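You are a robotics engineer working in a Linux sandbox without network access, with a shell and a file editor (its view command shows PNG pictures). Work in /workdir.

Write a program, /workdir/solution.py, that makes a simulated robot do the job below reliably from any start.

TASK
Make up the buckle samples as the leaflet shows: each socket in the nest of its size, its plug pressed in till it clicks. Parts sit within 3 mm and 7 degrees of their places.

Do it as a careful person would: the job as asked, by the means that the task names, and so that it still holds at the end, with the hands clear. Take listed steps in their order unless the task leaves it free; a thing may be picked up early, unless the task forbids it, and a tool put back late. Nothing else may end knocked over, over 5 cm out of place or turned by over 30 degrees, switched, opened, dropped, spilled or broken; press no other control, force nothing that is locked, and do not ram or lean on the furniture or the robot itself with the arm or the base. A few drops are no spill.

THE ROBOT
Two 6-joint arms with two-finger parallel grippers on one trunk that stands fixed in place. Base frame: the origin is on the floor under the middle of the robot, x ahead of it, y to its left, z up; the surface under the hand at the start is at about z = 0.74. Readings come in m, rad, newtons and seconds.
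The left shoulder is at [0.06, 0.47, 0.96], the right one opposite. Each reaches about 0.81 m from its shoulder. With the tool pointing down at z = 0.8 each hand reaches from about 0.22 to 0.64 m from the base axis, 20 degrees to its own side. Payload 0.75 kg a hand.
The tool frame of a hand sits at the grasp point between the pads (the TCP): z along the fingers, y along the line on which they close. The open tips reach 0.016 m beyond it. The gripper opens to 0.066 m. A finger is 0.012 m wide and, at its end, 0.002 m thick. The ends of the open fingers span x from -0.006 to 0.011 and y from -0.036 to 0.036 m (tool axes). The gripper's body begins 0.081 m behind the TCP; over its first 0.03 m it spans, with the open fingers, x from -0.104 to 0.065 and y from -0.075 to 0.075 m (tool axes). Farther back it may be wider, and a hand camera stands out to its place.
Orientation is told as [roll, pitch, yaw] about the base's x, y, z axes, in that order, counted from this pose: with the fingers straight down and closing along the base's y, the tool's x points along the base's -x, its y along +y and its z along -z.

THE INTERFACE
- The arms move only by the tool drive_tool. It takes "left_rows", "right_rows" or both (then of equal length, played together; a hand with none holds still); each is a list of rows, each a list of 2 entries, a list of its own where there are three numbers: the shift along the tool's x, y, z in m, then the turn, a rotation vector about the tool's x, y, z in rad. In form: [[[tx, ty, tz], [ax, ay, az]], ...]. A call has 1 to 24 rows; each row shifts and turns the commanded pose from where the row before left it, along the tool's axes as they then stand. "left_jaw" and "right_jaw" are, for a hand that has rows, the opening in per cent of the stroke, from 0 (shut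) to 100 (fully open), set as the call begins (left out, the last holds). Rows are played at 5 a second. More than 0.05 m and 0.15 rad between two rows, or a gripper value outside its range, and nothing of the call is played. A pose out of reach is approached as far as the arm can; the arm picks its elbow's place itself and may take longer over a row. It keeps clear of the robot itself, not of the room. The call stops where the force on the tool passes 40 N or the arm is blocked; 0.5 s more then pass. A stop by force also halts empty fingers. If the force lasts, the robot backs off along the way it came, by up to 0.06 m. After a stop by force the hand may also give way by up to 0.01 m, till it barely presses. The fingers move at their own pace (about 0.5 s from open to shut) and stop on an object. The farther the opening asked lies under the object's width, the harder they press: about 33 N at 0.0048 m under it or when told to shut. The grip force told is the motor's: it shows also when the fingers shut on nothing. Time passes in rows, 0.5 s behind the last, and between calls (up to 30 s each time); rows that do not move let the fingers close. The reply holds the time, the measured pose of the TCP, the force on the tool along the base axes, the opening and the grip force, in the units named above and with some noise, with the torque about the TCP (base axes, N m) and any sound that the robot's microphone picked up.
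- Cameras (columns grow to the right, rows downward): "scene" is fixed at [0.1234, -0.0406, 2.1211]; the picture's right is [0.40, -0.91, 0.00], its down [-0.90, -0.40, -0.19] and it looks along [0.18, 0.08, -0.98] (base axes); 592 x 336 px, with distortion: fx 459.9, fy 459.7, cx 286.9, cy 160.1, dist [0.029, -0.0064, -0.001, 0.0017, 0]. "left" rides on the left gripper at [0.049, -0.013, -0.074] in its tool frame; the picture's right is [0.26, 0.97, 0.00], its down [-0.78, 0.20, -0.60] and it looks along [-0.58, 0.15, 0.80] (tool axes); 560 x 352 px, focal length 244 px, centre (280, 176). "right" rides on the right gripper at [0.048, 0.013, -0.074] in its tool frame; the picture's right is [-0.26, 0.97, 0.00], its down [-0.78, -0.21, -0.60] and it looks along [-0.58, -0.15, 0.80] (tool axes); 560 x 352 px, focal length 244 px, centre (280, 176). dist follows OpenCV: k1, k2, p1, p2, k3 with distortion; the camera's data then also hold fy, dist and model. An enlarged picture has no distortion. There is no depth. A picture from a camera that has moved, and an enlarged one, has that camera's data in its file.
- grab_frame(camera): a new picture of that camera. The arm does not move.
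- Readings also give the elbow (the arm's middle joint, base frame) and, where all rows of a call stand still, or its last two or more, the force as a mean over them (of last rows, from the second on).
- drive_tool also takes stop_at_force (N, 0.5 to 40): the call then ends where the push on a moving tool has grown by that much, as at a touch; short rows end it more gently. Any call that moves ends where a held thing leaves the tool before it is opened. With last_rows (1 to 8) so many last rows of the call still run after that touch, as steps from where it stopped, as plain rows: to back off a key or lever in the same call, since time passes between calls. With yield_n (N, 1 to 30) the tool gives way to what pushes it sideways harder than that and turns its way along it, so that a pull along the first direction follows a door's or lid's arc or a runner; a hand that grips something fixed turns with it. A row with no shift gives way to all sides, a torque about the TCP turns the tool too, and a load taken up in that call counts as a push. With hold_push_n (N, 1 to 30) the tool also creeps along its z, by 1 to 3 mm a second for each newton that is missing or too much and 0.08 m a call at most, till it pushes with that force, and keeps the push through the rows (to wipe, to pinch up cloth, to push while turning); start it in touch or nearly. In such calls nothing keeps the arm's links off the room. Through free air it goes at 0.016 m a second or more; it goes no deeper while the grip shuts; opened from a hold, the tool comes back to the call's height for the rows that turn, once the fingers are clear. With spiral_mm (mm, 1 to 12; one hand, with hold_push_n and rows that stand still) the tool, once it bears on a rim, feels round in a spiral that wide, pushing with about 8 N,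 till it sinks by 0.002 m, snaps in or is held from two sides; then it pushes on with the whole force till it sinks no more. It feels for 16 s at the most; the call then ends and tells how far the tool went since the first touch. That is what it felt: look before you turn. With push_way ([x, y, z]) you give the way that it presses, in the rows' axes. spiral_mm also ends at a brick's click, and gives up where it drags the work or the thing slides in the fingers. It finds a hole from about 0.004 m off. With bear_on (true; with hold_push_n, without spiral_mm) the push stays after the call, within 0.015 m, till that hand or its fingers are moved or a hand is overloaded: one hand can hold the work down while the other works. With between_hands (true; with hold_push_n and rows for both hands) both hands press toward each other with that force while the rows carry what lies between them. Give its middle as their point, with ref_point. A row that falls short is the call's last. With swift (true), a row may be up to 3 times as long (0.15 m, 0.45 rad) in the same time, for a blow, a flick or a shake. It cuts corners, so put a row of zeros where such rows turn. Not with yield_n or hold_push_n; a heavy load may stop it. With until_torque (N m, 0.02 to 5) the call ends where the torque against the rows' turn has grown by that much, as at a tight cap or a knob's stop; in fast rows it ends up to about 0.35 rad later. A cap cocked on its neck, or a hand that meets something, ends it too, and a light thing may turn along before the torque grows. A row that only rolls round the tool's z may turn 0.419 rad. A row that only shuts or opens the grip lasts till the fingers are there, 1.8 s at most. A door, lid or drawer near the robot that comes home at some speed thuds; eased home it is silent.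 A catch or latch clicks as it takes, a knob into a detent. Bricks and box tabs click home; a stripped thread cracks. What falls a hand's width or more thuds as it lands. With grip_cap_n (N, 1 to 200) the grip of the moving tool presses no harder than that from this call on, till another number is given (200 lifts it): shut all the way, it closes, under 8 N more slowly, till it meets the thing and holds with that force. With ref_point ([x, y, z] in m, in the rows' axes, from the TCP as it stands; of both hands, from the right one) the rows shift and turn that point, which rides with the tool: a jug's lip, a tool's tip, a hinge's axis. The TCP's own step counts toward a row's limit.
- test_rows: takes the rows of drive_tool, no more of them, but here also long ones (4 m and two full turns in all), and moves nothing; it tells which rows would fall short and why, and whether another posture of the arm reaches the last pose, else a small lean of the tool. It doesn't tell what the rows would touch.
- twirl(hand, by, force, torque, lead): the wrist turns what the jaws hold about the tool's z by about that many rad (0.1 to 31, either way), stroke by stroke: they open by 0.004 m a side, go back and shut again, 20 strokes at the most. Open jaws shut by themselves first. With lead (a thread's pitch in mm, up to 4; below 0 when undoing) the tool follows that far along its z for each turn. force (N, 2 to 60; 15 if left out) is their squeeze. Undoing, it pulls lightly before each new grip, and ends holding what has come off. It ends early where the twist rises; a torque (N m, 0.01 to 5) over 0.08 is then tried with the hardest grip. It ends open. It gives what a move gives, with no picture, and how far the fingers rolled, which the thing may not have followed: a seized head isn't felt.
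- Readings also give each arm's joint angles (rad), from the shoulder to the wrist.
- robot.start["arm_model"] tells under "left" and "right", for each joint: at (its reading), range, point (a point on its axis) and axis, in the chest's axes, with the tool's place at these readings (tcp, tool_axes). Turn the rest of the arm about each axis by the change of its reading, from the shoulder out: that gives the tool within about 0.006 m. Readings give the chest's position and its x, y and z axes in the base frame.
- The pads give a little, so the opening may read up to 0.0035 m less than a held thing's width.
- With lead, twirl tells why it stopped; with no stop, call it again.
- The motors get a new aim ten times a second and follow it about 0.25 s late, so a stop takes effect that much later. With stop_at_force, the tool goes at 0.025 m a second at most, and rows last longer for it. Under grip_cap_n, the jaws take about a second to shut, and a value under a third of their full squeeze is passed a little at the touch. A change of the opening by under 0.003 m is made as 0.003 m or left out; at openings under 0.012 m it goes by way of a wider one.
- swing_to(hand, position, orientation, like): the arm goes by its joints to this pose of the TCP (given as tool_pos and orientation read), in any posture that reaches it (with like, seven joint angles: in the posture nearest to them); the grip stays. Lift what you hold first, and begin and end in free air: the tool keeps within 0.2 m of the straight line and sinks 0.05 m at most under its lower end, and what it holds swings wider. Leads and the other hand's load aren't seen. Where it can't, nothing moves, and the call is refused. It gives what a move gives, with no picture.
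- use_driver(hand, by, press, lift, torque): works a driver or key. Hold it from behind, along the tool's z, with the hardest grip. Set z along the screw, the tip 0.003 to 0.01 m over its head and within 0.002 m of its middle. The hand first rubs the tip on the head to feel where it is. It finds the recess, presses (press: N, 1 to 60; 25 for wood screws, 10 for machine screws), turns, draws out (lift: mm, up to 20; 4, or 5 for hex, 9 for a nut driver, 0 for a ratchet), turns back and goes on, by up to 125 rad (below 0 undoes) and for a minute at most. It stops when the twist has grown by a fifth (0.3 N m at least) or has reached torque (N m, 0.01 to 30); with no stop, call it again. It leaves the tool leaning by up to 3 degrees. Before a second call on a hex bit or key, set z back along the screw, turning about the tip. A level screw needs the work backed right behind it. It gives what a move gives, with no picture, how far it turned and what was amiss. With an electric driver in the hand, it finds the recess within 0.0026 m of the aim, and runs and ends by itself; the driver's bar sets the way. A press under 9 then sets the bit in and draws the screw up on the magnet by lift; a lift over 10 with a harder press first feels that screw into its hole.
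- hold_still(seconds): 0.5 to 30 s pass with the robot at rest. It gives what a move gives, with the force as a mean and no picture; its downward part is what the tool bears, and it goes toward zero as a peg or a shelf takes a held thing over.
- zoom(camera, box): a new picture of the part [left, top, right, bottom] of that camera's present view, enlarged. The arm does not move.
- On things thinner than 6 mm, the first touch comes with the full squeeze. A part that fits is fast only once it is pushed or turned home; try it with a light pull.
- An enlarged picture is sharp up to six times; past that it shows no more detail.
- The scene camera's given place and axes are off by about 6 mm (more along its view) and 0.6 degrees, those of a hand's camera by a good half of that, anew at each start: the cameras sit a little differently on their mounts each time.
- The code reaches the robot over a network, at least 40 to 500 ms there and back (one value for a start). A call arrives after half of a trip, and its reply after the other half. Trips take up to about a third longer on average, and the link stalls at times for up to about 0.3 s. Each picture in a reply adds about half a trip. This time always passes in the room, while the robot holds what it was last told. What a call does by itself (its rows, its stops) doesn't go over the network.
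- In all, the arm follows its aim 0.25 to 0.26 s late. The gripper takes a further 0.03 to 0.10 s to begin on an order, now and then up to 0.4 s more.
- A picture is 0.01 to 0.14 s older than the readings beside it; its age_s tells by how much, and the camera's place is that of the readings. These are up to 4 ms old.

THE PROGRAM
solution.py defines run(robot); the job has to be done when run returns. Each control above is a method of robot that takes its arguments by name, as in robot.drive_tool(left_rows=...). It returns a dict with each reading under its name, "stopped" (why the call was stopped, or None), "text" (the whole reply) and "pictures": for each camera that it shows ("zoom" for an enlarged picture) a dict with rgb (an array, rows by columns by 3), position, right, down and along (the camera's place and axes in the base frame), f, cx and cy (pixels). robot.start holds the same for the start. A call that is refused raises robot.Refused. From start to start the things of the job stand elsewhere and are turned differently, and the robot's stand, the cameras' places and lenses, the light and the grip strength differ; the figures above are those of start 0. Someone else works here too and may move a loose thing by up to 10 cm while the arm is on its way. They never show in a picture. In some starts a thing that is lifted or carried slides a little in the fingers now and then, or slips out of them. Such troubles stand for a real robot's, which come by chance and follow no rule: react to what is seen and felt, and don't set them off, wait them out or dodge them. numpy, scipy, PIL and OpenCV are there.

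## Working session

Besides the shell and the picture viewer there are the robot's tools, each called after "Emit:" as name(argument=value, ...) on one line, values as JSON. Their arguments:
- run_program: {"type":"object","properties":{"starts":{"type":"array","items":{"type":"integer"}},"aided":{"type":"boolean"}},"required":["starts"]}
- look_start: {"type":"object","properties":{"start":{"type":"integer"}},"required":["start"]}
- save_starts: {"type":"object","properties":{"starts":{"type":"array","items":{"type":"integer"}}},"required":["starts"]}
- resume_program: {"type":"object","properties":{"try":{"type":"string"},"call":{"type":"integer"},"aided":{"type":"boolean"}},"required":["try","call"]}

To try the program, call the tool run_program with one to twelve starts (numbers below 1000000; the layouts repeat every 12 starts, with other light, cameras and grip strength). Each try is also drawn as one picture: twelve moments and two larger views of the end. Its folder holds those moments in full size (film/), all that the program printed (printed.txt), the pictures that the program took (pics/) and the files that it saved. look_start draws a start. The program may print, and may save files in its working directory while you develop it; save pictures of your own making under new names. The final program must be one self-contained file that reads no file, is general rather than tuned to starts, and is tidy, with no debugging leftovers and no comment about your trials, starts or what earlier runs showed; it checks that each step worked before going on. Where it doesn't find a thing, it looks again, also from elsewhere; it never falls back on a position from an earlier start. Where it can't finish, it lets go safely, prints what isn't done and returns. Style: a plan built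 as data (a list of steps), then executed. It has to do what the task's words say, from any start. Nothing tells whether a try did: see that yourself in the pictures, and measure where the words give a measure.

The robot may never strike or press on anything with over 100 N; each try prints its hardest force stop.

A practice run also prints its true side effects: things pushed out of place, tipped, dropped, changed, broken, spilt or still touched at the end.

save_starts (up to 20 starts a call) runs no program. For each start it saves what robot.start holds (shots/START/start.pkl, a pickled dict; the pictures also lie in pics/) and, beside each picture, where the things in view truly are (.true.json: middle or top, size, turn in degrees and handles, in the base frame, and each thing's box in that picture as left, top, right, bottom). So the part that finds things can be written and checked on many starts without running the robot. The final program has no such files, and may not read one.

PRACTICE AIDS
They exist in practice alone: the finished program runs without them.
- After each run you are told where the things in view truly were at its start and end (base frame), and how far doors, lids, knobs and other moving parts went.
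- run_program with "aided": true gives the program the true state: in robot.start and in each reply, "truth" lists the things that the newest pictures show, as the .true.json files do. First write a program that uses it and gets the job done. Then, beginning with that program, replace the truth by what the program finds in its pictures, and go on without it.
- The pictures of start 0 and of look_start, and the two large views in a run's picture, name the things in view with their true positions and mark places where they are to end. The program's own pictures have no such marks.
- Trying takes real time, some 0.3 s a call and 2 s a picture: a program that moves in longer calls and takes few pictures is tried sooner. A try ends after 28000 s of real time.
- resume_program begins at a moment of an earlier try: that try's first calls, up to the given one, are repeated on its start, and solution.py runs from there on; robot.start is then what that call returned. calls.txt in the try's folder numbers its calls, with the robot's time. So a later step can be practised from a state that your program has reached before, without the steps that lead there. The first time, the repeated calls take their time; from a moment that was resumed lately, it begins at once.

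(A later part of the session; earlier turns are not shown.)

```bash
cd /workdir && cat src/f_plan.py src/g_travel.py
```

```text
# ------------------------------------------------------------------ room for the hand

HAND_BOXES = (((-20, 29), (-75, 75), (-97, -70)), ((29, 66), (-25, 25), (-95, -68)),
              ((-117, 15), (-25, 25), (-135, -93)), ((-30, 30), (-30, 30), (-220, -135)))


def box_skin(box, spacing):
    grid = np.array(list(product(*(np.linspace(a, b, 2 + int((b - a) / spacing)) for a, b in box))))
    return grid[np.any((grid == np.min(box, axis=1)) | (grid == np.max(box, axis=1)), axis=1)]


HAND_BODY = np.vstack([box_skin(box, spacing) for box, spacing in zip(HAND_BOXES, (13, 13, 16, 40))])


@lru_cache(maxsize=None)
def hand_points(opening, coarse=False):
    """Points on the hand, in the tool's axes, and the room that each should have."""
    backs = (0, 66) if coarse else np.arange(0, 80, 6)
    points = []
    for side, outer, back in product((-1, 1), (0, 1), backs):
        far, near = (finger_corner(side, near, outer, min(back, 60), opening / MM) for near in (0, 1))
        near[0] += np.clip(back - 48, 0, 14) * 0.65
        points += list(np.linspace(far, near, 2 if coarse else 2 + back // 16) - [0, 0, max(back - 60, 0)])
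    body = np.vstack([box_corners(*box) for box in HAND_BOXES]) if coarse else HAND_BODY
    points = np.vstack([points, body]) * MM
    return points, 0.8 * MM + 0.05 * (PAD[2] - points[:, 2])


def box_distance(points, thing):
    outside = np.abs(apply(inv(thing.pose), points)) - thing.shape.size / 2
    return np.linalg.norm(outside.clip(0), axis=-1) + outside.max(axis=-1).clip(None, 0)


def room_left(poses, points, room, things):
    """The least distance, beyond the room wanted, from points riding on poses to the things."""
    cloud = np.einsum("nij,pj->npi", poses[:, :3, :3], points) + poses[:, None, :3, 3]
    low, high = cloud.min(axis=(0, 1)), cloud.max(axis=(0, 1))
    least = np.inf
    for thing in things:
        corners = thing.corners
        if np.all(corners.max(axis=0) > low - 0.03) and np.all(corners.min(axis=0) < high + 0.03):
            least = min(least, np.min(box_distance(cloud, thing) - room))
    return least


def lowest(poses, points):
    return np.min(poses[..., 2, :3] @ points.T, axis=-1) + poses[..., 2, 3]


# ------------------------------------------------------------------ choosing grasps

Grasp = namedtuple("Grasp", "pose width cost final")
Pick = namedtuple("Pick", "arm grasp opening cost slid", defaults=[None])
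HALF_TURN = pose(rot(2, np.pi))
RISE = 0.045
SLIDE_OPENING, SLIDE_TURNS = 8 * MM, np.array([0, -35, 35]) * DEG
FACE_COST, DETOUR_COST, SLIDE_COST = 0.3, 2.0, 6.0


def grasps_of(part):
    """Ways to hold a part, as tool poses in its axes. Only the final ones serve to put it in its place."""
    size, plug = part.shape.size, part.kind == "plug"
    x, y, z = size / 2
    spots = [(0, (0, 0, z - (12 if plug else 5) * MM), 0.0, True), (1, (0, 0, z - 10 * MM), FACE_COST, True),
             (1, (x - 6 * MM, 0, z - 6 * MM), 1.5, False), (1, (6 * MM - x, 0, z - 6 * MM), 1.5, False),
             (2, (0, 0, 0), 3.0, False)]
    if plug:
        spots += [(2, (side * (x - 5 * MM) / 2, 0, 0), 3.3, False) for side in (-1, 1)]
    else:
        spots += [(0, (0, 0, 11 * MM - z), 1.0, False), (1, (0, 0, 13 * MM - z), 1.0, False)]
    grasps = []
    for (axis, spot, cost, final), angle, flip in product(spots, np.arange(0, 360, 5) * DEG, (-1, 1)):
        closing, along = np.eye(3)[axis] * flip, rot(axis, angle) @ np.eye(3)[axis - 1]
        R = np.c_[np.cross(closing, along), closing, along]
        depth = 3 * MM
        if abs(along[1]) > 0.45:
            depth = min(depth, (y - 1.3 * MM - 4.9 * MM * abs(R[1, 0])) / abs(along[1]))
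        if axis == 2 or along @ unit(np.array(spot)) < 0.88:
            grasps.append(Grasp(pose(R, spot + along * depth - R @ PAD), size[axis], cost, final and along[2] < 0.3))
    return grasps


def skewed(grasp, part, angle):
    """The grasp turned about the vertical, for parts that are hard to get at."""
    spot = apply(grasp.pose, PAD)
    turn = Rotation.from_rotvec(part.pose[2, :3] * angle).as_matrix()
    width = grasp.width / np.cos(angle) + 14 * MM * abs(np.tan(angle))
    return Grasp(pose(turn, spot - turn @ spot) @ grasp.pose, width, grasp.cost + 1.5 + 6 * abs(angle), False)


def fingertips(point, heading, lean):
    """The tool pose that sets the fingertips side by side on a point."""
    R = rot(2, heading) @ rot(1, lean) @ TOOL_DOWN
    return pose(R, point - R @ (PAD + (4.9 * MM * np.clip(-6 * lean, -1, 1), 0, 0)))


def strain(arm, tools, exact=False):
    """How awkward tool poses are for the arm: infinite if it cannot be there, above them and behind them."""
    points, room = hand_points(FULL_OPENING, coarse=True)
    cost = np.full(len(tools), np.inf)
    able = np.all(tools[:, 2, :3] @ points.T + tools[:, 2, 3:] - room > TABLE_Z, axis=1)
    tools = tools[able]
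    q = arm.inverse(np.array([tools, shifted(tools, RISE * UP), tools @ pose(p=(0, 0, -0.04))]))
    with np.errstate(invalid="ignore"):
        steady = np.all(np.abs(q - q[0]) < 1.2, axis=(0, 2))
        stretch = (300 * (0.85 - q[0, :, 2]).clip(0) ** 3 + 25 * (0.55 - q[:, :, 4].min(axis=0)).clip(0) ** 2
                   + 200 * (q[0, :, 1] - 1.11).clip(0) ** 2)
        load = (2 if exact else 1) * stretch + 0.1 * q[0, :, 3] ** 2 + 0.05 * q[0, :, 5] ** 2 + 1 + tools[:, 2, 2]
    cost[able] = np.where(arm.allows(q).all(axis=0) & steady, load, np.inf)
    return cost


def crowding(tool, opening, things):
    """Cost of the things around the hand at a pose, on its way in and on its way up."""
    poses = [tool @ pose(p=(0, 0, -back)) for back in (0, 0.02, 0.04)] + [shifted(tool, RISE * UP / 2)]
    left = room_left(np.array(poses), *hand_points(round(opening, 3)), things)
    return np.inf if left < 0 else 200 * max(0.0, 0.005 - left)


def entry(tool, width, things):
    """The best opening with which to reach in for a part, and its cost."""
    opening = min(FULL_OPENING, width + 12 * MM)
    cost = crowding(tool, opening, things) + 200 * (width + 12 * MM - opening)
    if cost > 1 and opening > width + 8 * MM:
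        cost, opening = min((cost, opening), (crowding(tool, width + 6 * MM, things) + 1.2, width + 6 * MM))
    return opening, cost if opening > width + 4 * MM else np.inf


def spare_places(part, things):
    """Poses on free bits of the table in which a part can wait for another grasp, with their costs."""
    spots = np.array(list(product(np.arange(0.26, 0.47, 0.04), np.arange(-0.28, 0.37, 0.04), [TABLE_Z + 0.005])))
    free = np.min([box_distance(spots, thing) for thing in things], axis=0)
    order = [k for k in np.argsort(np.hypot(spots[:, 0] - 0.34, spots[:, 1]) - 2 * free.clip(0, 0.09))
             if free[k] > np.linalg.norm(part.shape.size[::2]) / 2 + 0.012][:36]
    stances = [(rot(0, side * np.pi / 2), part.shape.size[1], 1.0) for side in (-1, 1)]
    if part.kind == "socket":
        stances += [(np.eye(3), part.shape.size[2], 0.0), (rot(1, np.pi / 2), part.shape.size[0], 2.0)]
    places = [(pose(rot(2, yaw * DEG) @ R, (*spots[k, :2], TABLE_Z + height / 2)), cost + 20 * max(0, 0.09 - free[k]))
              for k in order for R, height, cost in stances for yaw in range(0, 360, 15)]
    return np.array([T for T, _ in places]), np.array([cost for _, cost in places])


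class Planner:
    """Chooses how to take a part to its goal among the other things, by way of a spare place if need be."""

    def __init__(self, arms, part, goal, things, failed=()):
        self.arms, self.part, self.goal, self.failed = arms, part, goal, failed
        self.things = [thing for thing in things if thing is not part and thing.pose is not None]
        self.grasps = grasps_of(part)
        self.finals = [(arm, grasp, self.ending(arm, grasp.pose, grasp.width)[0] + self.price(arm, grasp))
                       for arm in arms for grasp in self.grasps if grasp.final]
        self.finals = [final for final in self.finals if np.isfinite(final[2])]
        self.places = None

    def price(self, arm, grasp):
        """A grasp costs more for each like it that has failed."""
        axes = np.abs(grasp.pose[:3, 1:3])
        return grasp.cost + sum(np.exp(-np.sum((axes - np.abs(old.grasp.pose[:3, 1:3])) ** 2) / 0.1)
                                for old in self.failed if old.arm is arm)

    def ending(self, arm, hold, width):
        """Cost of bringing the part to its goal with the tool at a pose in the part's axes, and which way round."""
        goals = np.array([self.goal, self.goal @ HALF_TURN])
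        costs = strain(arm, goals @ hold, exact=True)
        for k in np.flatnonzero(np.isfinite(costs)):
            costs[k] += 2 * max(crowding(goals[k] @ hold, min(FULL_OPENING, width + more), self.things)
                                for more in (-MM, 6 * MM))
        return costs.min(), goals[np.argmin(costs)]

    def direct(self, T, limit=np.inf):
        """The best pick with which the part goes from a pose straight to its goal."""
        best = Pick(None, None, None, limit)
        for arm in self.arms:
            finals = [final for final in self.finals if final[0] is arm]
            holds = np.array([grasp.pose for _, grasp, _ in finals]).reshape(-1, 4, 4)
            costs = strain(arm, T @ holds) + [cost for *_, cost in finals]
            for k in np.argsort(costs)[:40]:
                if costs[k] < best.cost:
                    opening, cost = entry(T @ holds[k], finals[k][1].width, self.things)
                    if costs[k] + cost < best.cost:
                        best = Pick(arm, finals[k][1], opening, costs[k] + cost)
        return best

    def parking(self, arm, hold, width, tries=40):
        """Cost of the best spare place for the part when held so, the way on from there included, and the pose
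        in which to let it go. If it cannot be laid flat it is set down on one end, tilted as little as will do."""
        if self.places is None:
            self.places, extra = spare_places(self.part, self.things)
            onward = [strain(other, self.places @ grasp.pose) + cost for other, grasp, cost in self.finals]
            self.extra, self.onward = extra, np.min(onward + [np.full(len(extra), 12.0)], axis=0)
            self.checked = {}
        best = np.inf, None
        for tilt in (0, 15, -15, 30, -30, 50, -50, 90, -90):
            if 0.08 * abs(tilt) + self.onward.min() >= best[0]:
                break
            poses = self.places @ pose(rot(0, tilt * DEG))
            poses = shifted(poses, np.outer(TABLE_Z - lowest(poses, self.part.shape.corners), UP))
            own = strain(arm, poses @ hold) + self.extra + 0.08 * abs(tilt)
            own[(tilt != 0) & (np.abs(self.places[:, 2, 1]) < 0.5)] = np.inf
            for k in np.argsort(own + self.onward)[:tries]:
                if own[k] + self.onward[k] < best[0]:
                    cost = own[k] + crowding(poses[k] @ hold, min(FULL_OPENING, width + 10 * MM), self.things)
                    if cost + self.onward[k] < best[0]:
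                        if k not in self.checked:
                            self.checked[k] = self.direct(self.places[k], 12.0).cost
                        best = min(best, (cost + self.checked[k], poses[k]), key=lambda item: item[0])
        return best

    def fetch(self, limit=np.inf):
        """The best pick with which the part goes to a spare place."""
        grasps = self.grasps + [skewed(grasp, self.part, angle * DEG) for grasp in self.grasps
                                for angle in (-30, -20, -10, 10, 20, 30) if abs(grasp.pose[2, 1]) < 0.5]
        tools = self.part.pose @ np.array([grasp.pose for grasp in grasps])
        costs = np.array([strain(arm, tools) + [self.price(arm, grasp) for grasp in grasps] for arm in self.arms])
        least = min([cost for *_, cost in self.finals] + [12.0])
        best, tried = Pick(None, None, None, limit), 0
        for a, k in zip(*np.unravel_index(np.argsort(costs, axis=None), costs.shape)):
            if costs[a, k] + least >= best.cost or tried > (25 if best.arm else 150):
                break
            opening, cost = entry(tools[k], grasps[k].width, self.things)
            if costs[a, k] + cost + least < best.cost:
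                if room_left(tools[k:k + 1], *hand_points(round(opening, 3)), [self.part]) > -1.5 * MM:
                    tried += 1
                    cost += costs[a, k] + self.parking(self.arms[a], grasps[k].pose, grasps[k].width, 20)[0]
                    if cost < best.cost:
                        best = Pick(self.arms[a], grasps[k], opening, cost)
        return best

    def ease(self, T, limit):
        """What it would cost to grip the part at a pose, if that is less than a limit."""
        tools = T @ np.array([grasp.pose for grasp in self.grasps])
        costs = np.min([strain(arm, tools) for arm in self.arms], axis=0) + [grasp.cost for grasp in self.grasps]
        for k in np.argsort(costs)[:8]:
            if costs[k] < limit:
                limit = min(limit, costs[k] + entry(tools[k], self.grasps[k].width, self.things)[1])
        return limit

    def touches(self, point, opening):
        """Picks that set the fingertips on a point on top of the part, with heading and lean, cheapest first."""
        angles = np.array(list(product(range(0, 360, 10), range(-60, 61, 5)))) * DEG
        tools = np.array([fingertips(point, *pair) for pair in angles])
        grasps = [Grasp(hold, opening, 0.0, False) for hold in inv(self.part.pose) @ tools]
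        found = []
        for arm in self.arms:
            costs = strain(arm, tools) + [self.price(arm, grasp) for grasp in grasps]
            found += [(Pick(arm, grasps[k], opening, costs[k] + crowding(tools[k], opening, self.things)), *angles[k])
                      for k in np.argsort(costs)[:80] if np.isfinite(costs[k])]
        return sorted((item for item in found if np.isfinite(item[0].cost)), key=lambda item: item[0].cost)

    def slide(self, limit):
        """The best way to slide a part that lies flat on the table to where it is easier to grip."""
        part, best, ways = self.part, Pick(None, None, None, limit), []
        if abs(part.pose[2, 1]) < 0.95 or part.centre[2] > TABLE_Z + 0.012 or limit < 0:
            return best
        spot = apply(part.pose, part.shape.size / 2 * (0, np.sign(part.pose[2, 1]), 1) - (0, 0, 13 * MM))
        skin = apply(part.pose, box_skin(np.outer(part.shape.size / MM, (-0.5, 0.5)), 15) * MM) - spot
        room = min(4 * MM, room_left(pose(p=spot)[None], skin, MM, self.things))
        shares = np.linspace(0, 1, 5)
        for distance, way, turn in product((0.03, 0.055, 0.08, 0.11), np.arange(0, 360, 15) * DEG, SLIDE_TURNS):
            path = np.array([pose(rot(2, turn * share), spot + rot(2, way)[:, 0] * distance * share) for share in shares])
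            if room_left(path, skin, room, self.things) > 0 and path[-1, 0, 3] > AREA[0, 0] + 0.05:
                cost = self.ease(path[-1] @ shifted(part.pose, -spot), limit) + 10 * distance + abs(turn)
                ways.append((cost, path, turn))
        touches = self.touches(spot, SLIDE_OPENING)[:10]
        for cost, path, turn in sorted(ways, key=lambda item: item[0])[:30]:
            for (pick, heading, lean), upright in product(touches, (0, 0.3, 0.6)):
                tools = np.array([fingertips(T[:3, 3], heading + turn * share, lean * (1 - upright * share))
                                  for T, share in zip(path, shares)])
                total = cost + max(pick.cost, strain(pick.arm, tools).max())
                if total < best.cost:
                    total += max(crowding(tool, pick.opening, self.things) for tool in tools[1:])
                    best = min(best, pick._replace(cost=total, slid=tools[1:]), key=lambda item: item.cost)
        return best

    def detour(self, limit=np.inf):
        """The best pick that takes the part to a handier spot; its arm is None if there is none."""
        best = self.fetch(limit - DETOUR_COST)
        best = best._replace(grasp=best.arm and best.grasp._replace(final=False), cost=best.cost + DETOUR_COST)
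        slide = self.slide(min(best.cost, 20) - SLIDE_COST)
        return slide._replace(cost=slide.cost + SLIDE_COST) if slide.arm else best

    def pick(self):
        """The best pick of all; its arm is None if there is none."""
        direct = self.direct(self.part.pose)
        detour = self.detour(direct.cost)
        return detour if detour.arm else direct


# ------------------------------------------------------------------ getting about

SAFE_Z = 0.836
TRUNK_FRONT, TRUNK_TOP = 0.195, 0.865
REST_TURNS = ((1.57, 0.0), (2.3, 0.05), (0.0, 0.05))
REST_FOLDS = (((-0.5, 2.0, 0, 1.64), 0.0), ((-1.1, 2.5, 0, 1.0), 0.1))


def dip(poses, points):
    """How far points riding on poses lie under the height at which they pass over everything."""
    x, z = (poses[..., k, :3] @ points.T + poses[..., k, 3:] for k in (0, 2))
    return np.max(np.interp(x, (TRUNK_FRONT, TRUNK_FRONT + 0.03), (TRUNK_TOP + 0.01, SAFE_Z)) - z, axis=-1).clip(0)


def outline_of(arm, coarse):
    """Points on the hand and on what it holds, with the room that each should have."""
    points, room = hand_points(round(arm.opening, 3), coarse)
    if arm.held:
        skin = apply(arm.held.pose, box_skin(np.outer(arm.held.part.shape.size / MM, (-0.5, 0.5)), 15) * MM)
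        points, room = np.vstack([points, skin]), np.r_[room, np.full(len(skin), MM)]
    return points, room


def raised(arm, T):
    """A pose above T, drawn in towards the shoulder as far as need be, with the hand over all loose things."""
    rise = dip(T, outline_of(arm, True)[0])
    inward = unit((arm.shoulder - T[:3, 3]) * [1, 1, 0])
    for share in (0, 0.15, 0.3, 0.6, 1.0):
        above = shifted(T, rise * (UP + share * inward))
        if arm.inverse(above)[2] > min(0.72, arm.inverse(T)[2]) - 1e-6:
            break
    return above


def arch(arm, start, end):
    """Joint angles from one posture to another, lifted wherever the hand would dip."""
    points = outline_of(arm, True)[0]
    count = int(max(np.abs(end - start).max() / 0.11, gap(arm.forward(start), arm.forward(end))[0] / 0.03,
                    np.abs(end - start)[[0, 3, 5]].sum() / 0.13, np.abs(end - start)[[1, 2, 4]].sum() / 0.13)) + 2
    path = start + np.outer(np.arange(1, count + 1) / count, end - start)
    for _ in range(3):
        poses = arm.forward(path)
        reach = np.linalg.norm(poses[:, :2, 3] - arm.shoulder[:2], axis=1)
        path[:-1, 1] -= (dip(poses, points) / reach.clip(0.25))[:-1]
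    return path


def home_angles(arm, eye):
    """The posture of rest in which the arm hides least of the table from an eye."""
    spots = np.array(list(product(np.arange(0.24, 0.75, 0.03), np.arange(-0.42, 0.47, 0.03), [TABLE_Z])))
    postures = [(np.array([arm.side * turn, *fold, 0]), extra + more) for turn, extra in REST_TURNS
                for fold, more in REST_FOLDS]
    return min(postures, key=lambda item: hidden(spots, eye, arm.bulk(item[0]), 0).mean() + item[1])[0]


def travel(arm, end, things, **options):
    """Go over the top of everything to a posture that lies high enough itself."""
    if not np.all(np.isfinite(end)):
        raise Setback(f"the {arm.hand} arm cannot reach so far")
    if dip(arm.tool, outline_of(arm, True)[0]) > 0.008:
        arm.glide(raised(arm, arm.tool), step=0.015)
    start = arm.angles
    middle = np.array([(start[0] + end[0]) / 2, 0.2, 1.7, (start[3] + end[3]) / 2, 1.2, (start[5] + end[5]) / 2])
    paths = [arch(arm, start, end), np.vstack([arch(arm, start, middle), arch(arm, middle, end)])]
    tall = [thing for thing in things if thing.pose is not None and thing.kind == "leaflet"]
    points, room = outline_of(arm, False)
    arm.follow(max(paths, key=lambda path: min(0.01, room_left(arm.forward(path), points, room, tall))), **options)


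def sees(arm, points):
    """Whether the hand's camera has points, given in the tool's axes, well inside its picture."""
    local = apply(inv(arm.mount), points)
    return np.all(np.abs(local[..., :2]) * arm.focus < (HAND_PICTURE / 2 - 45) * local[..., 2:], axis=-1)


def lookout(arm, tool, point, things):
    """A high pose from which the camera sees a point and the hand can come down to a tool pose."""
    points, room = outline_of(arm, False)
    upright = np.cross(tool[:3, 2], -UP)
    found = []
    for share, back in product((0, 0.2, 0.4, 0.6, 0.8), (0.0, 0.02, 0.04, 0.06, 0.09, 0.12)):
        turn = Rotation.from_rotvec(share * upright).as_matrix()
        T = pose(turn, point - turn @ point) @ tool @ pose(p=(0, 0, -back))
        T = shifted(T, UP * dip(T, points))
        way = np.array([blend(T, tool, k / 5) for k in range(6)])
        q = arm.inverse(way)
        if np.all(arm.allows(q)) and np.abs(np.diff(q, axis=0)).max() < 0.5:
            distance, angle = gap(T, tool)
            found.append((distance + 0.1 * angle + (not sees(arm, apply(inv(T), point))) + 0.3 * max(0, 0.4 - q[:, 4].min())
                          + 0.3 * max(0, 0.75 - q[0, 2]), way))
    found.sort(key=lambda item: item[0])
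    clear = (way[0] for _, way in found if room_left(way[:-1], points, room, things) > 0)
    return next(clear, raised(arm, tool))
```

```bash
cd /workdir && cat src/h_survey.py src/i_feed.py
```

```text
# ------------------------------------------------------------------ the view from above

AREA = np.array([[0.19, 0.80], [-0.58, 0.62]])
GRAIN, LEVEL = 1.0 * MM, 0.76
HUES = {"red": (-22, 30), "wood": (-68, -22), "green": (-150, -68), "blue": (70, 175)}
PLUG_STANDS_OUT = 28 * MM
LEAFLET_WIDTH, LEAFLET_LEAN = 420, 30 * DEG


def lens(f, centre):
    return np.array([[f, 0, centre[0]], [0, f, centre[1]], [0, 0, 1]])


def tiled_pictures(robot, camera):
    """A camera's whole picture, then enlarged tiles of it that cover the work area."""
    size = np.array(robot.start["pictures"][camera]["rgb"].shape[1::-1])
    pictures = [robot.zoom(camera=camera, box=[0, 0, *size.tolist()])["pictures"]["zoom"]]
    whole = View(pictures[0], camera_pose(pictures[0]))
    pixels = whole.project(list(product(*(np.linspace(*span, 25) for span in AREA), [LEVEL])))[0]
    pixels = pixels[whole.contains(pixels)]
    tile = np.round(size * np.clip(GRAIN * whole.f / (whole.T[2, 3] - LEVEL), 0.2, 1))

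    def starts(values, axis):
        low, high = values.min(), max(values.min(), values.max() - tile[axis])
        count = int(np.ceil((high - low) / (0.95 * tile[axis]) - 0.15)) + 1
        return np.unique(np.linspace(low, high, count).clip(0, size[axis] - tile[axis]).round())

    for top in starts(pixels[:, 1], 1):
        for left in starts(pixels[np.abs(pixels[:, 1] - top - tile[1] / 2) <= tile[1] / 2, 0], 0):
            box = [int(v) for v in (left, top, left + tile[0], top + tile[1])]
            pictures.append(robot.zoom(camera=camera, box=box)["pictures"]["zoom"])
    return pictures


def camera_correction(eye, shown, true):
    """The likeliest small move of a camera by which points lie on the lines of sight where it showed them."""
    sights = shown - eye
    across = np.eye(3) - unit(sights)[:, :, None] * unit(sights)[:, None]
    turning = np.cross(sights[:, None], np.eye(3))
    J = np.concatenate([across, across @ turning], axis=2).reshape(-1, 6)
    miss = (across @ (true - shown)[..., None]).ravel()
    step = np.linalg.solve(J.T @ J + (0.5 * MM) ** 2 * inv(spread(8, 0.6)), J.T @ miss)
    return pose(p=eye) @ step_pose(step) @ pose(p=-eye)


def against_mat(image, shown):
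    """Logarithm of a picture's colours over the mat's, which is fitted as a smooth surface."""
    logs = np.log(image + 4)
    v, u = np.mgrid[-1:1:len(image[::12]) * 1j, -1:1:len(image[0, ::12]) * 1j]
    terms = np.dstack([u ** 0, u, v, u * u, u * v, v * v])
    mat = np.median(logs[shown][::29], axis=0)
    for limit in (0.25, 0.15, 0.12):
        off = logs[::12, ::12] - mat
        near = shown[::12, ::12] & (np.abs(off).max(axis=2) < limit) & (np.ptp(off, axis=2) < 0.1)
        mat = terms @ np.linalg.lstsq(terms[near], logs[::12, ::12][near], rcond=None)[0]
    return logs - cv2.resize(np.float32(mat), image.shape[1::-1])


class Overview(View):
    """Pictures from one place joined into one that looks straight down, with its colours sorted.
    It is blind outside the pictures and behind the given solids."""

    def __init__(self, pictures, correction, solids):
        eye = (correction @ camera_pose(pictures[0]))[:3, 3]
        f, centre = (eye[2] - LEVEL) / GRAIN, (AREA[::-1, 1] - eye[1::-1]) / GRAIN
        down = np.array([[0, -1, 0], [-1, 0, 0], [0, 0, -1.0]])
        size = (np.diff(AREA)[::-1, 0] / GRAIN).round().astype(int)
        whole = joined = None
        for picture in pictures:
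            H = (lens(picture["f"], (picture["cx"] - 0.5, picture["cy"] - 0.5))
                 @ (correction @ camera_pose(picture))[:3, :3].T @ down @ inv(lens(f, centre)))
            layer = cv2.warpPerspective(cv2.cvtColor(picture["rgb"], cv2.COLOR_RGB2RGBA), H, size,
                                        flags=cv2.INTER_LINEAR | cv2.WARP_INVERSE_MAP)
            in_front = np.add.outer(H[2, 1] * np.arange(size[1]), H[2, 0] * np.arange(size[0])) + H[2, 2] > 0
            inside, layer = (layer[..., 3] == 255) & in_front, layer[..., :3]
            if whole is None:
                whole, joined, shown = layer, layer.copy(), inside
            elif inside.any():
                gain = np.median((whole[inside][::13] + 1.0) / (layer[inside][::13] + 1.0), axis=0)
                joined[inside] = (layer[inside] * gain).clip(0, 255)
        joined[~shown] = np.median(joined[shown][::29], axis=0)
        super().__init__(dict(rgb=joined, f=f, cx=centre[0] + 0.5, cy=centre[1] + 0.5), pose(down, eye))
        grid = self.on_level(np.dstack(np.meshgrid(*(np.arange(2, end, 5) for end in size))), LEVEL)
        behind = hidden(grid.reshape(-1, 3), eye, solids, 2 * MM).reshape(grid.shape[:2])
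        self.blind = ~shown | (cv2.resize(np.float32(behind), size) > 0)
        self.sort_colours()

    def sort_colours(self):
        """Nothing vivid is lighter than the mat; what seems so is an overexposed white."""
        red, green, blue = np.moveaxis(against_mat(self.smooth, ~self.blind), 2, 0)
        warm, cold, light = red - green, blue - green, (red + green + blue) / 3
        vivid = np.hypot(warm, cold) > np.interp(light, (-0.12, 0), (0.25, 0.5))
        hue = np.arctan2(cold, warm) / DEG
        masks = {name: vivid & (hue > low) & (hue <= high) for name, (low, high) in HUES.items()}
        masks["black"] = ~vivid & (light < -0.55)
        masks["white"] = ~vivid & (light >= -0.55) & (2 * warm - cold + 0.5 * light.clip(0) > 0.19)
        self.masks = {name: mask & ~self.blind for name, mask in masks.items()}
        self.dark = masks["black"] | (light < -0.7)

    def on_level(self, pixels, z):
        rays = self.ray(pixels)
        return self.T[:3, 3] + rays * (z - self.T[2, 3]) / rays[..., 2:]

    def blobs(self, mask, least, most, thread=2):
        """Outlines of the patches of a mask whose area in square millimetres is within bounds, largest first."""
        mask = cv2.morphologyEx(mask.astype(np.uint8), cv2.MORPH_OPEN, np.ones((thread, thread), np.uint8))
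        mask = cv2.morphologyEx(mask, cv2.MORPH_CLOSE, np.ones((5, 5), np.uint8))
        outlines = cv2.findContours(mask, cv2.RETR_EXTERNAL, cv2.CHAIN_APPROX_NONE)[0]
        return sorted((o for o in outlines if least < cv2.contourArea(o) * (GRAIN / MM) ** 2 < most),
                      key=cv2.contourArea, reverse=True)

    def holds(self, outline):
        """Whether a patch lies inside the view, with little of its outline where the view is blind."""
        points = outline[:, 0]
        edge = np.max([sample(np.uint8(self.blind), points[None] + step) for step in product((-3, 3), (-3, 3))], axis=0)
        return self.contains(points).all() and edge.mean() < 0.25

    def silhouette(self, shape, T, floor, border):
        """Mask of what stands out over a floor, and the pixel at its upper left."""
        hulls = [self.project(np.maximum(apply(T, hull), (-9, -9, floor)))[0] for hull in shape.hulls]
        corner = np.floor(np.vstack(hulls).min(axis=0)).astype(int) - border
        mask = np.zeros(np.ceil(np.vstack(hulls).max(axis=0) - corner + border).astype(int)[::-1], np.uint8)
        for hull in hulls:
            cv2.fillConvexPoly(mask, cv2.convexHull(np.int32((hull - corner) * 8)), 1, shift=3)
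        return mask, corner

    def paint(self, colour, unknown):
        """Votes of the pixels for a thing of this colour: for one that covers them, and for one next to them."""
        own = np.float32(self.masks[colour] & ~unknown)
        votes = np.where(unknown, 0, np.maximum(2 * own - 1, 1.4 * self.dark - 1))
        return np.dstack([votes, -0.6 * own]).astype(np.float32)

    def match(self, votes, shape, T, floor, slide, rim=4):
        """How well a shape covers its colour, and a rim round it does not, when it is slid by up to
        so many pixels; and the slid pose."""
        mask, corner = self.silhouette(shape, T, floor, rim + 1)
        around = cv2.dilate(mask, np.ones((2 * rim + 1,) * 2, np.uint8)) - mask
        kernel = np.float32(np.dstack([mask, around]) / mask.sum())
        rows, columns = (np.arange(corner[k] - slide, corner[k] + mask.shape[1 - k] + slide)
                         .clip(0, self.size[k] - 1) for k in (1, 0))
        _, best, _, at = cv2.minMaxLoc(cv2.matchTemplate(votes[np.ix_(rows, columns)], kernel, cv2.TM_CCORR))
        pixel = self.project(T[:3, 3])[0] + at - slide
        return best, pose(T[:3, :3], self.on_level(pixel, T[2, 3]))

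    def covered_by(self, clouds, grow):
        """Mask of convex bodies, each given by points."""
        mask = np.zeros(self.rgb.shape[:2], np.uint8)
        for cloud in clouds:
            cv2.fillConvexPoly(mask, cv2.convexHull(np.int32(self.project(cloud)[0].round())), 1)
        return cv2.dilate(mask, np.ones((2 * grow + 1,) * 2, np.uint8)) > 0


def find_block(view, shape, colour, *play):
    """Fits of a block to the large patches of its colour, best first; play is its freedom in height and tilt."""
    votes, fits = view.paint(colour, view.blind), []
    area = shape.size[0] * shape.size[1] / MM ** 2
    for outline in filter(view.holds, view.blobs(view.masks[colour], 0.5 * area, 3 * area, 7)):
        middle = view.on_level(cv2.minAreaRect(outline)[0], TABLE_Z + shape.size[2] / 2)
        sides = np.diff(cv2.boxPoints(cv2.minAreaRect(outline)), axis=0)
        along = max(sides, key=np.linalg.norm)
        guesses = [pose(rot(2, np.arctan2(*along) + turn * DEG), middle) for turn in range(-16, 17, 4)]
        cover, T = max((view.match(votes, shape, U, TABLE_Z, 60, 20) for U in guesses), key=lambda item: item[0])
        if cover > 0.3:
            fit = max((search_pose(shape, [view], U, level_doubt(U, 2, 2, *play), tries=4, keep=1)
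                       for U in (T, T @ HALF_TURN)), key=lambda fit: fit.score)
            fits.append(fit._replace(score=fit.score + cover))
    return sorted(fits, key=lambda fit: -fit.score)


def levelled(T, eye, height):
    """Where a block truly lies that a camera, a little out of true, shows at a pose."""
    turn = Rotation.from_rotvec(np.cross(T[:3, 2], UP)).as_matrix()
    return pose(turn @ T[:3, :3], (*(eye + turn @ (T[:3, 3] - eye))[:2], height))


def find_leaflet(view, leaflet, fixture):
    """Stand the leaflet on the near edge of the largest white patch, and tell what it covers.
    Where less than its whole width shows, it is taken to be so much wider."""
    patch = np.zeros(view.rgb.shape[:2], np.uint8)
    cv2.drawContours(patch, view.blobs(view.masks["white"] & ~view.covered_by([fixture.corners], 4), 6000, np.inf, 5)[:1],
                     -1, 1, cv2.FILLED)
    core = cv2.findNonZero(cv2.morphologyEx(patch, cv2.MORPH_OPEN, np.ones((15, 61), np.uint8)))
    if core is None:
        return patch > 0
    corners = view.on_level(cv2.approxPolyDP(cv2.convexHull(core), 2, True)[:, 0], TABLE_Z)
    a, b = max(zip(corners, np.roll(corners, 1, axis=0)),
               key=lambda ends: abs(ends[0][1] - ends[1][1]) * (max(ends[0][0], ends[1][0]) < AREA[0, 1] - 0.02))
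    edge = pose(rot(2, np.arctan((b[0] - a[0]) / (a[1] - b[1]))), a)
    points = view.on_level(cv2.findNonZero(patch)[:, 0], TABLE_Z)
    behind, across, _ = apply(inv(edge), points).T
    if leaflet.pose is None:
        ends = np.percentile(across[np.abs(behind) < 0.015], (0, 100))
        leaflet.shape = block_shape((40, 40 + LEAFLET_WIDTH + max(0, LEAFLET_WIDTH - np.ptp(ends) / MM), 320), [])
        foot = edge @ pose(rot(1, LEAFLET_LEAN), (0, ends.mean(), 0))
        leaflet.pose = foot @ pose(p=leaflet.shape.size * (0.5, 0, 0.5))
    return view.covered_by([points[behind > -0.003]], 2)


def stances(part, view, pixel, blocks):
    """Ways in which a part may rest at a pixel: its poses, the height of its floor and how unusual each is."""
    flat, on_edge, upside_down = rot(0, np.pi / 2), rot(1, np.pi / 2), rot(0, np.pi)
    ways = [(flat, 360, 0.0), (on_edge, 360, 0.25), (upside_down, 180, 0.3), (np.eye(3), 180, 0.0)]
    for R, turns, unusual in ways:
        height = np.abs(R[2]) @ part.shape.size
        floor, base = TABLE_Z, None
        for block in blocks:
            top = TABLE_Z + block.shape.size[2]
            spot = view.on_level(pixel, top + min(height, PLUG_STANDS_OUT) / 2)
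            if box_distance(np.r_[spot[:2], top - 0.008], block) < -0.004:
                floor, base = top, block.name
        z = floor + height / 2
        if part.kind == "plug" and R[2, 2] > 0.9:
            if base != "plug holder":
                continue
            z = floor + PLUG_STANDS_OUT - height / 2
        elif base:
            unusual += 0.1
        for yaw in range(0, turns, 12):
            yield pose(rot(2, yaw * DEG) @ R, view.on_level(pixel, z)), floor, unusual


def find_parts(view, parts, blocks, unknown, least):
    """Give each of the parts, which share a colour, the pose on a patch of its own that fits best."""
    votes, found = view.paint(parts[0].colour, unknown), []
    for outline in filter(view.holds, view.blobs(view.masks[parts[0].colour] & ~unknown, 90, 7000)[:6]):
        pixel = np.array(cv2.minAreaRect(outline)[0])
        slide = 10 + int(np.sqrt(cv2.contourArea(outline)) / 3)
        for part in parts:
            matches = [(*view.match(votes, part.shape, T, floor, slide), floor, unusual)
                       for T, floor, unusual in stances(part, view, pixel, blocks)]
            tried = []
            for cover, T, floor, unusual in sorted(matches, key=lambda item: item[3] - item[0]):
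                if cover > 0.05 and len(tried) < 8 and all(gap(T, U)[1] > 20 * DEG for U in tried):
                    tried.append(T)
                    fit = fit_pose(part.shape, [view], T, T, level_doubt(T, 2, 6), floor_cover(floor), (2, 1.5, 1.2))
                    cover = view.match(votes, part.shape, fit.pose, floor, 1)[0]
                    found.append((cover + fit.score - unusual, part, fit.pose))
    taken = []
    for merit, part, T in sorted(found, key=lambda item: -item[0]):
        pixel = view.project(T[:3, 3])[0]
        if merit > least and part.pose is None and all(np.linalg.norm(pixel - other) * GRAIN > 0.02 for other in taken):
            shift = 3 / max(0.55, unit(view.T[:3, 3] - T[:3, 3])[2]) ** 2
            sure, unsure = (shift, 5, 0.5, 0.2 if T[2, 3] < 0.77 else 1), (shift + 1, 12, 4, 12)
            part.pose, part.doubt = T, level_doubt(T, *(sure if merit > 0.97 else unsure))
            taken.append(pixel)


def floor_cover(floor):
    """Everything under a level, as a solid that hides."""
    return [np.array([[0, 0, 1, 0.002 - floor]])]


# ------------------------------------------------------------------ putting a part in

SLANTS = {"socket": (5, 3), "plug": (10, 7, 4)}
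NEAR_MOUTH = np.array([1.0 * MM, 0.8 * MM, 1.5 * MM, 0.02, 0.02, 0.012])


class Feed:
    """The way of a held part into its nest or socket, told in the axes of that mouth, with y from the near rim
    to the far one. The part goes in on a slant, its lower edge leading, and is then set upright."""

    def __init__(self, arm, goal, way_round, turn, slant):
        self.arm, self.part, self.slant = arm, arm.held.part, slant
        size = self.part.shape.size
        self.depth = size[2] - HEAD * MM if self.part.kind == "plug" else NEST_DEPTH * MM
        self.foot = pose(rot(2, turn), size * (0, 0, -0.5))
        self.to_mouth = way_round @ self.foot @ pose(p=(0, 0, self.depth))
        self.aim_at(goal)

    def aim_at(self, goal):
        self.mouth = goal @ self.to_mouth

    def awkwardness(self, things):
        tools = np.array([self.tool(0, 0, -5 * MM), self.tool(0, 0, -self.depth / 2, 0.5)])
        left = room_left(tools, *hand_points(round(self.arm.opening, 3)), things)
        return min(50, strain(self.arm, tools, exact=True).sum()) + 2000 * max(0, 0.002 - left) - 25 * self.slant

    def tool(self, x, y, z, slant=1.0):
        """The tool pose that brings the part's foot to a point, with a share of the slant."""
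        return self.mouth @ pose(rot(0, -slant * self.slant), (x, y, z)) @ inv(self.arm.held.pose @ self.foot)

    def miss(self):
        """Where the part's foot is."""
        return (inv(self.mouth) @ self.arm.tool @ self.arm.held.pose @ self.foot)[:3, 3]

    def go(self, points, forces):
        """Lead the foot through points, pushing with a force in each; gives where it has got to."""
        path = self.arm.inverse(np.array([self.tool(*point) for point in points]))
        self.arm.follow(path, forces=np.asarray(forces) @ self.mouth[:3, :3].T)
        return self.miss()

    def slide_in(self, x, y):
        """For the nest, which stands firm: slide over the rim to the far wall, then rise against that wall."""
        shares = np.r_[np.zeros(4), np.arange(1, 11) / 10, np.ones(4)]
        heights = np.r_[2, 0.5, -1, -1.5, np.linspace(-1.8, -4.5, 10), -5.5, -6.5, -7.5, -8.5] * MM
        _, y, z = self.go([(x, y + 3.5 * MM * share, z) for share, z in zip(shares, heights)],
                          [(0, 2 * share, -3 * min(1, 3 * share)) for share in shares])
        if z > -4 * MM:
            self.go([(x, y, z - 4 * MM * share, 1 - 1.4 * share) for share in np.arange(1, 9) / 8], [(0, 1.5, -3)] * 8)

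    def dab_in(self, x, y):
        """For a socket, which would be dragged over: dab at the rim, a little farther across each time."""
        at, sideways = self.miss() * (1, 1, 0), np.zeros(2)
        for step in range(8):
            spot, top = np.array([x, y + 1.1 * MM * step]), at[2] + 0.8 * MM
            over = [(*at[:2], top), (*(at[:2] + spot) / 2, top)]
            down = [(*spot, at[2] - depth * MM) for depth in (-0.4, 0.5, 1.3, 2.2, 3)]
            at = self.go(over + down, np.outer((0, 0, 0, 0.2, 0.4, 0.7, 1), (*sideways, -2)))
            if at[2] < -3.3 * MM or at[1] > 5.5 * MM:
                break
            sideways = np.clip(sideways + 250 * (spot - at[:2]), -1.5, 1.5)

    def enter(self, x, y):
        """Try once to get in, beginning over a point; tells whether the foot has sunk into the mouth."""
        self.arm.home_in(self.tool(x, y, 3.5 * MM), self.arm.held.pose @ self.foot, NEAR_MOUTH, 4)
        (self.dab_in if self.part.kind == "plug" else self.slide_in)(x, y)
        x, y, z = self.miss()
        return z < -3.3 * MM and abs(x) < 4.5 * MM and -3.5 * MM < y < 7 * MM

    def press_home(self):
        """Set the part upright and press it down; tells whether it has clicked, or stands on the nest's floor."""
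        arm = self.arm
        x, y, z = self.miss() * (1, 0.4, 1)
        tools = [self.tool(x, y, z - 2 * MM, 0.5), self.tool(x, y, z - 4 * MM, 0),
                 self.tool(x, y, min(z - 5 * MM, -self.depth), 0)]
        arm.clicked = False
        arm.follow(arm.line(tools, 2.5 * MM), forces=-4 * UP)
        with suppress(Setback):
            push(arm, tools[-1], (10, 15, 20, 25, 30) if self.part.kind == "plug" else (10,))
        arm.ease(-2 * UP)
        return arm.clicked if self.part.kind == "plug" else self.miss()[2] < 4.5 * MM - self.depth

    def back_out(self):
        self.arm.glide(shifted(self.arm.tool, (4 * MM - self.miss()[2]) * UP), step=2.5 * MM)


def handiest_feed(arm, planner):
    part, _, grasp = arm.held
    way_round = inv(planner.goal) @ planner.ending(arm, grasp.pose, grasp.width)[1]
    feeds = [Feed(arm, planner.goal, way_round, turn, slant * DEG) for turn in (0, np.pi) for slant in SLANTS[part.kind]]
    return min(feeds, key=lambda feed: feed.awkwardness(planner.things))


def push(arm, tool, forces):
    """Press straight down along a tool pose, harder and harder, until a click is heard."""
    for force in takewhile(lambda _: not arm.clicked, forces):
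        sunk = apply(arm.tool, PAD)[2] - apply(tool, PAD)[2]
        aim = arm.inverse(shifted(tool, (sunk - 2 * MM) * UP))
        arm.follow([aim] * 4, forces=np.outer(force - np.array([4, 2, 0, 0]), -UP))
```

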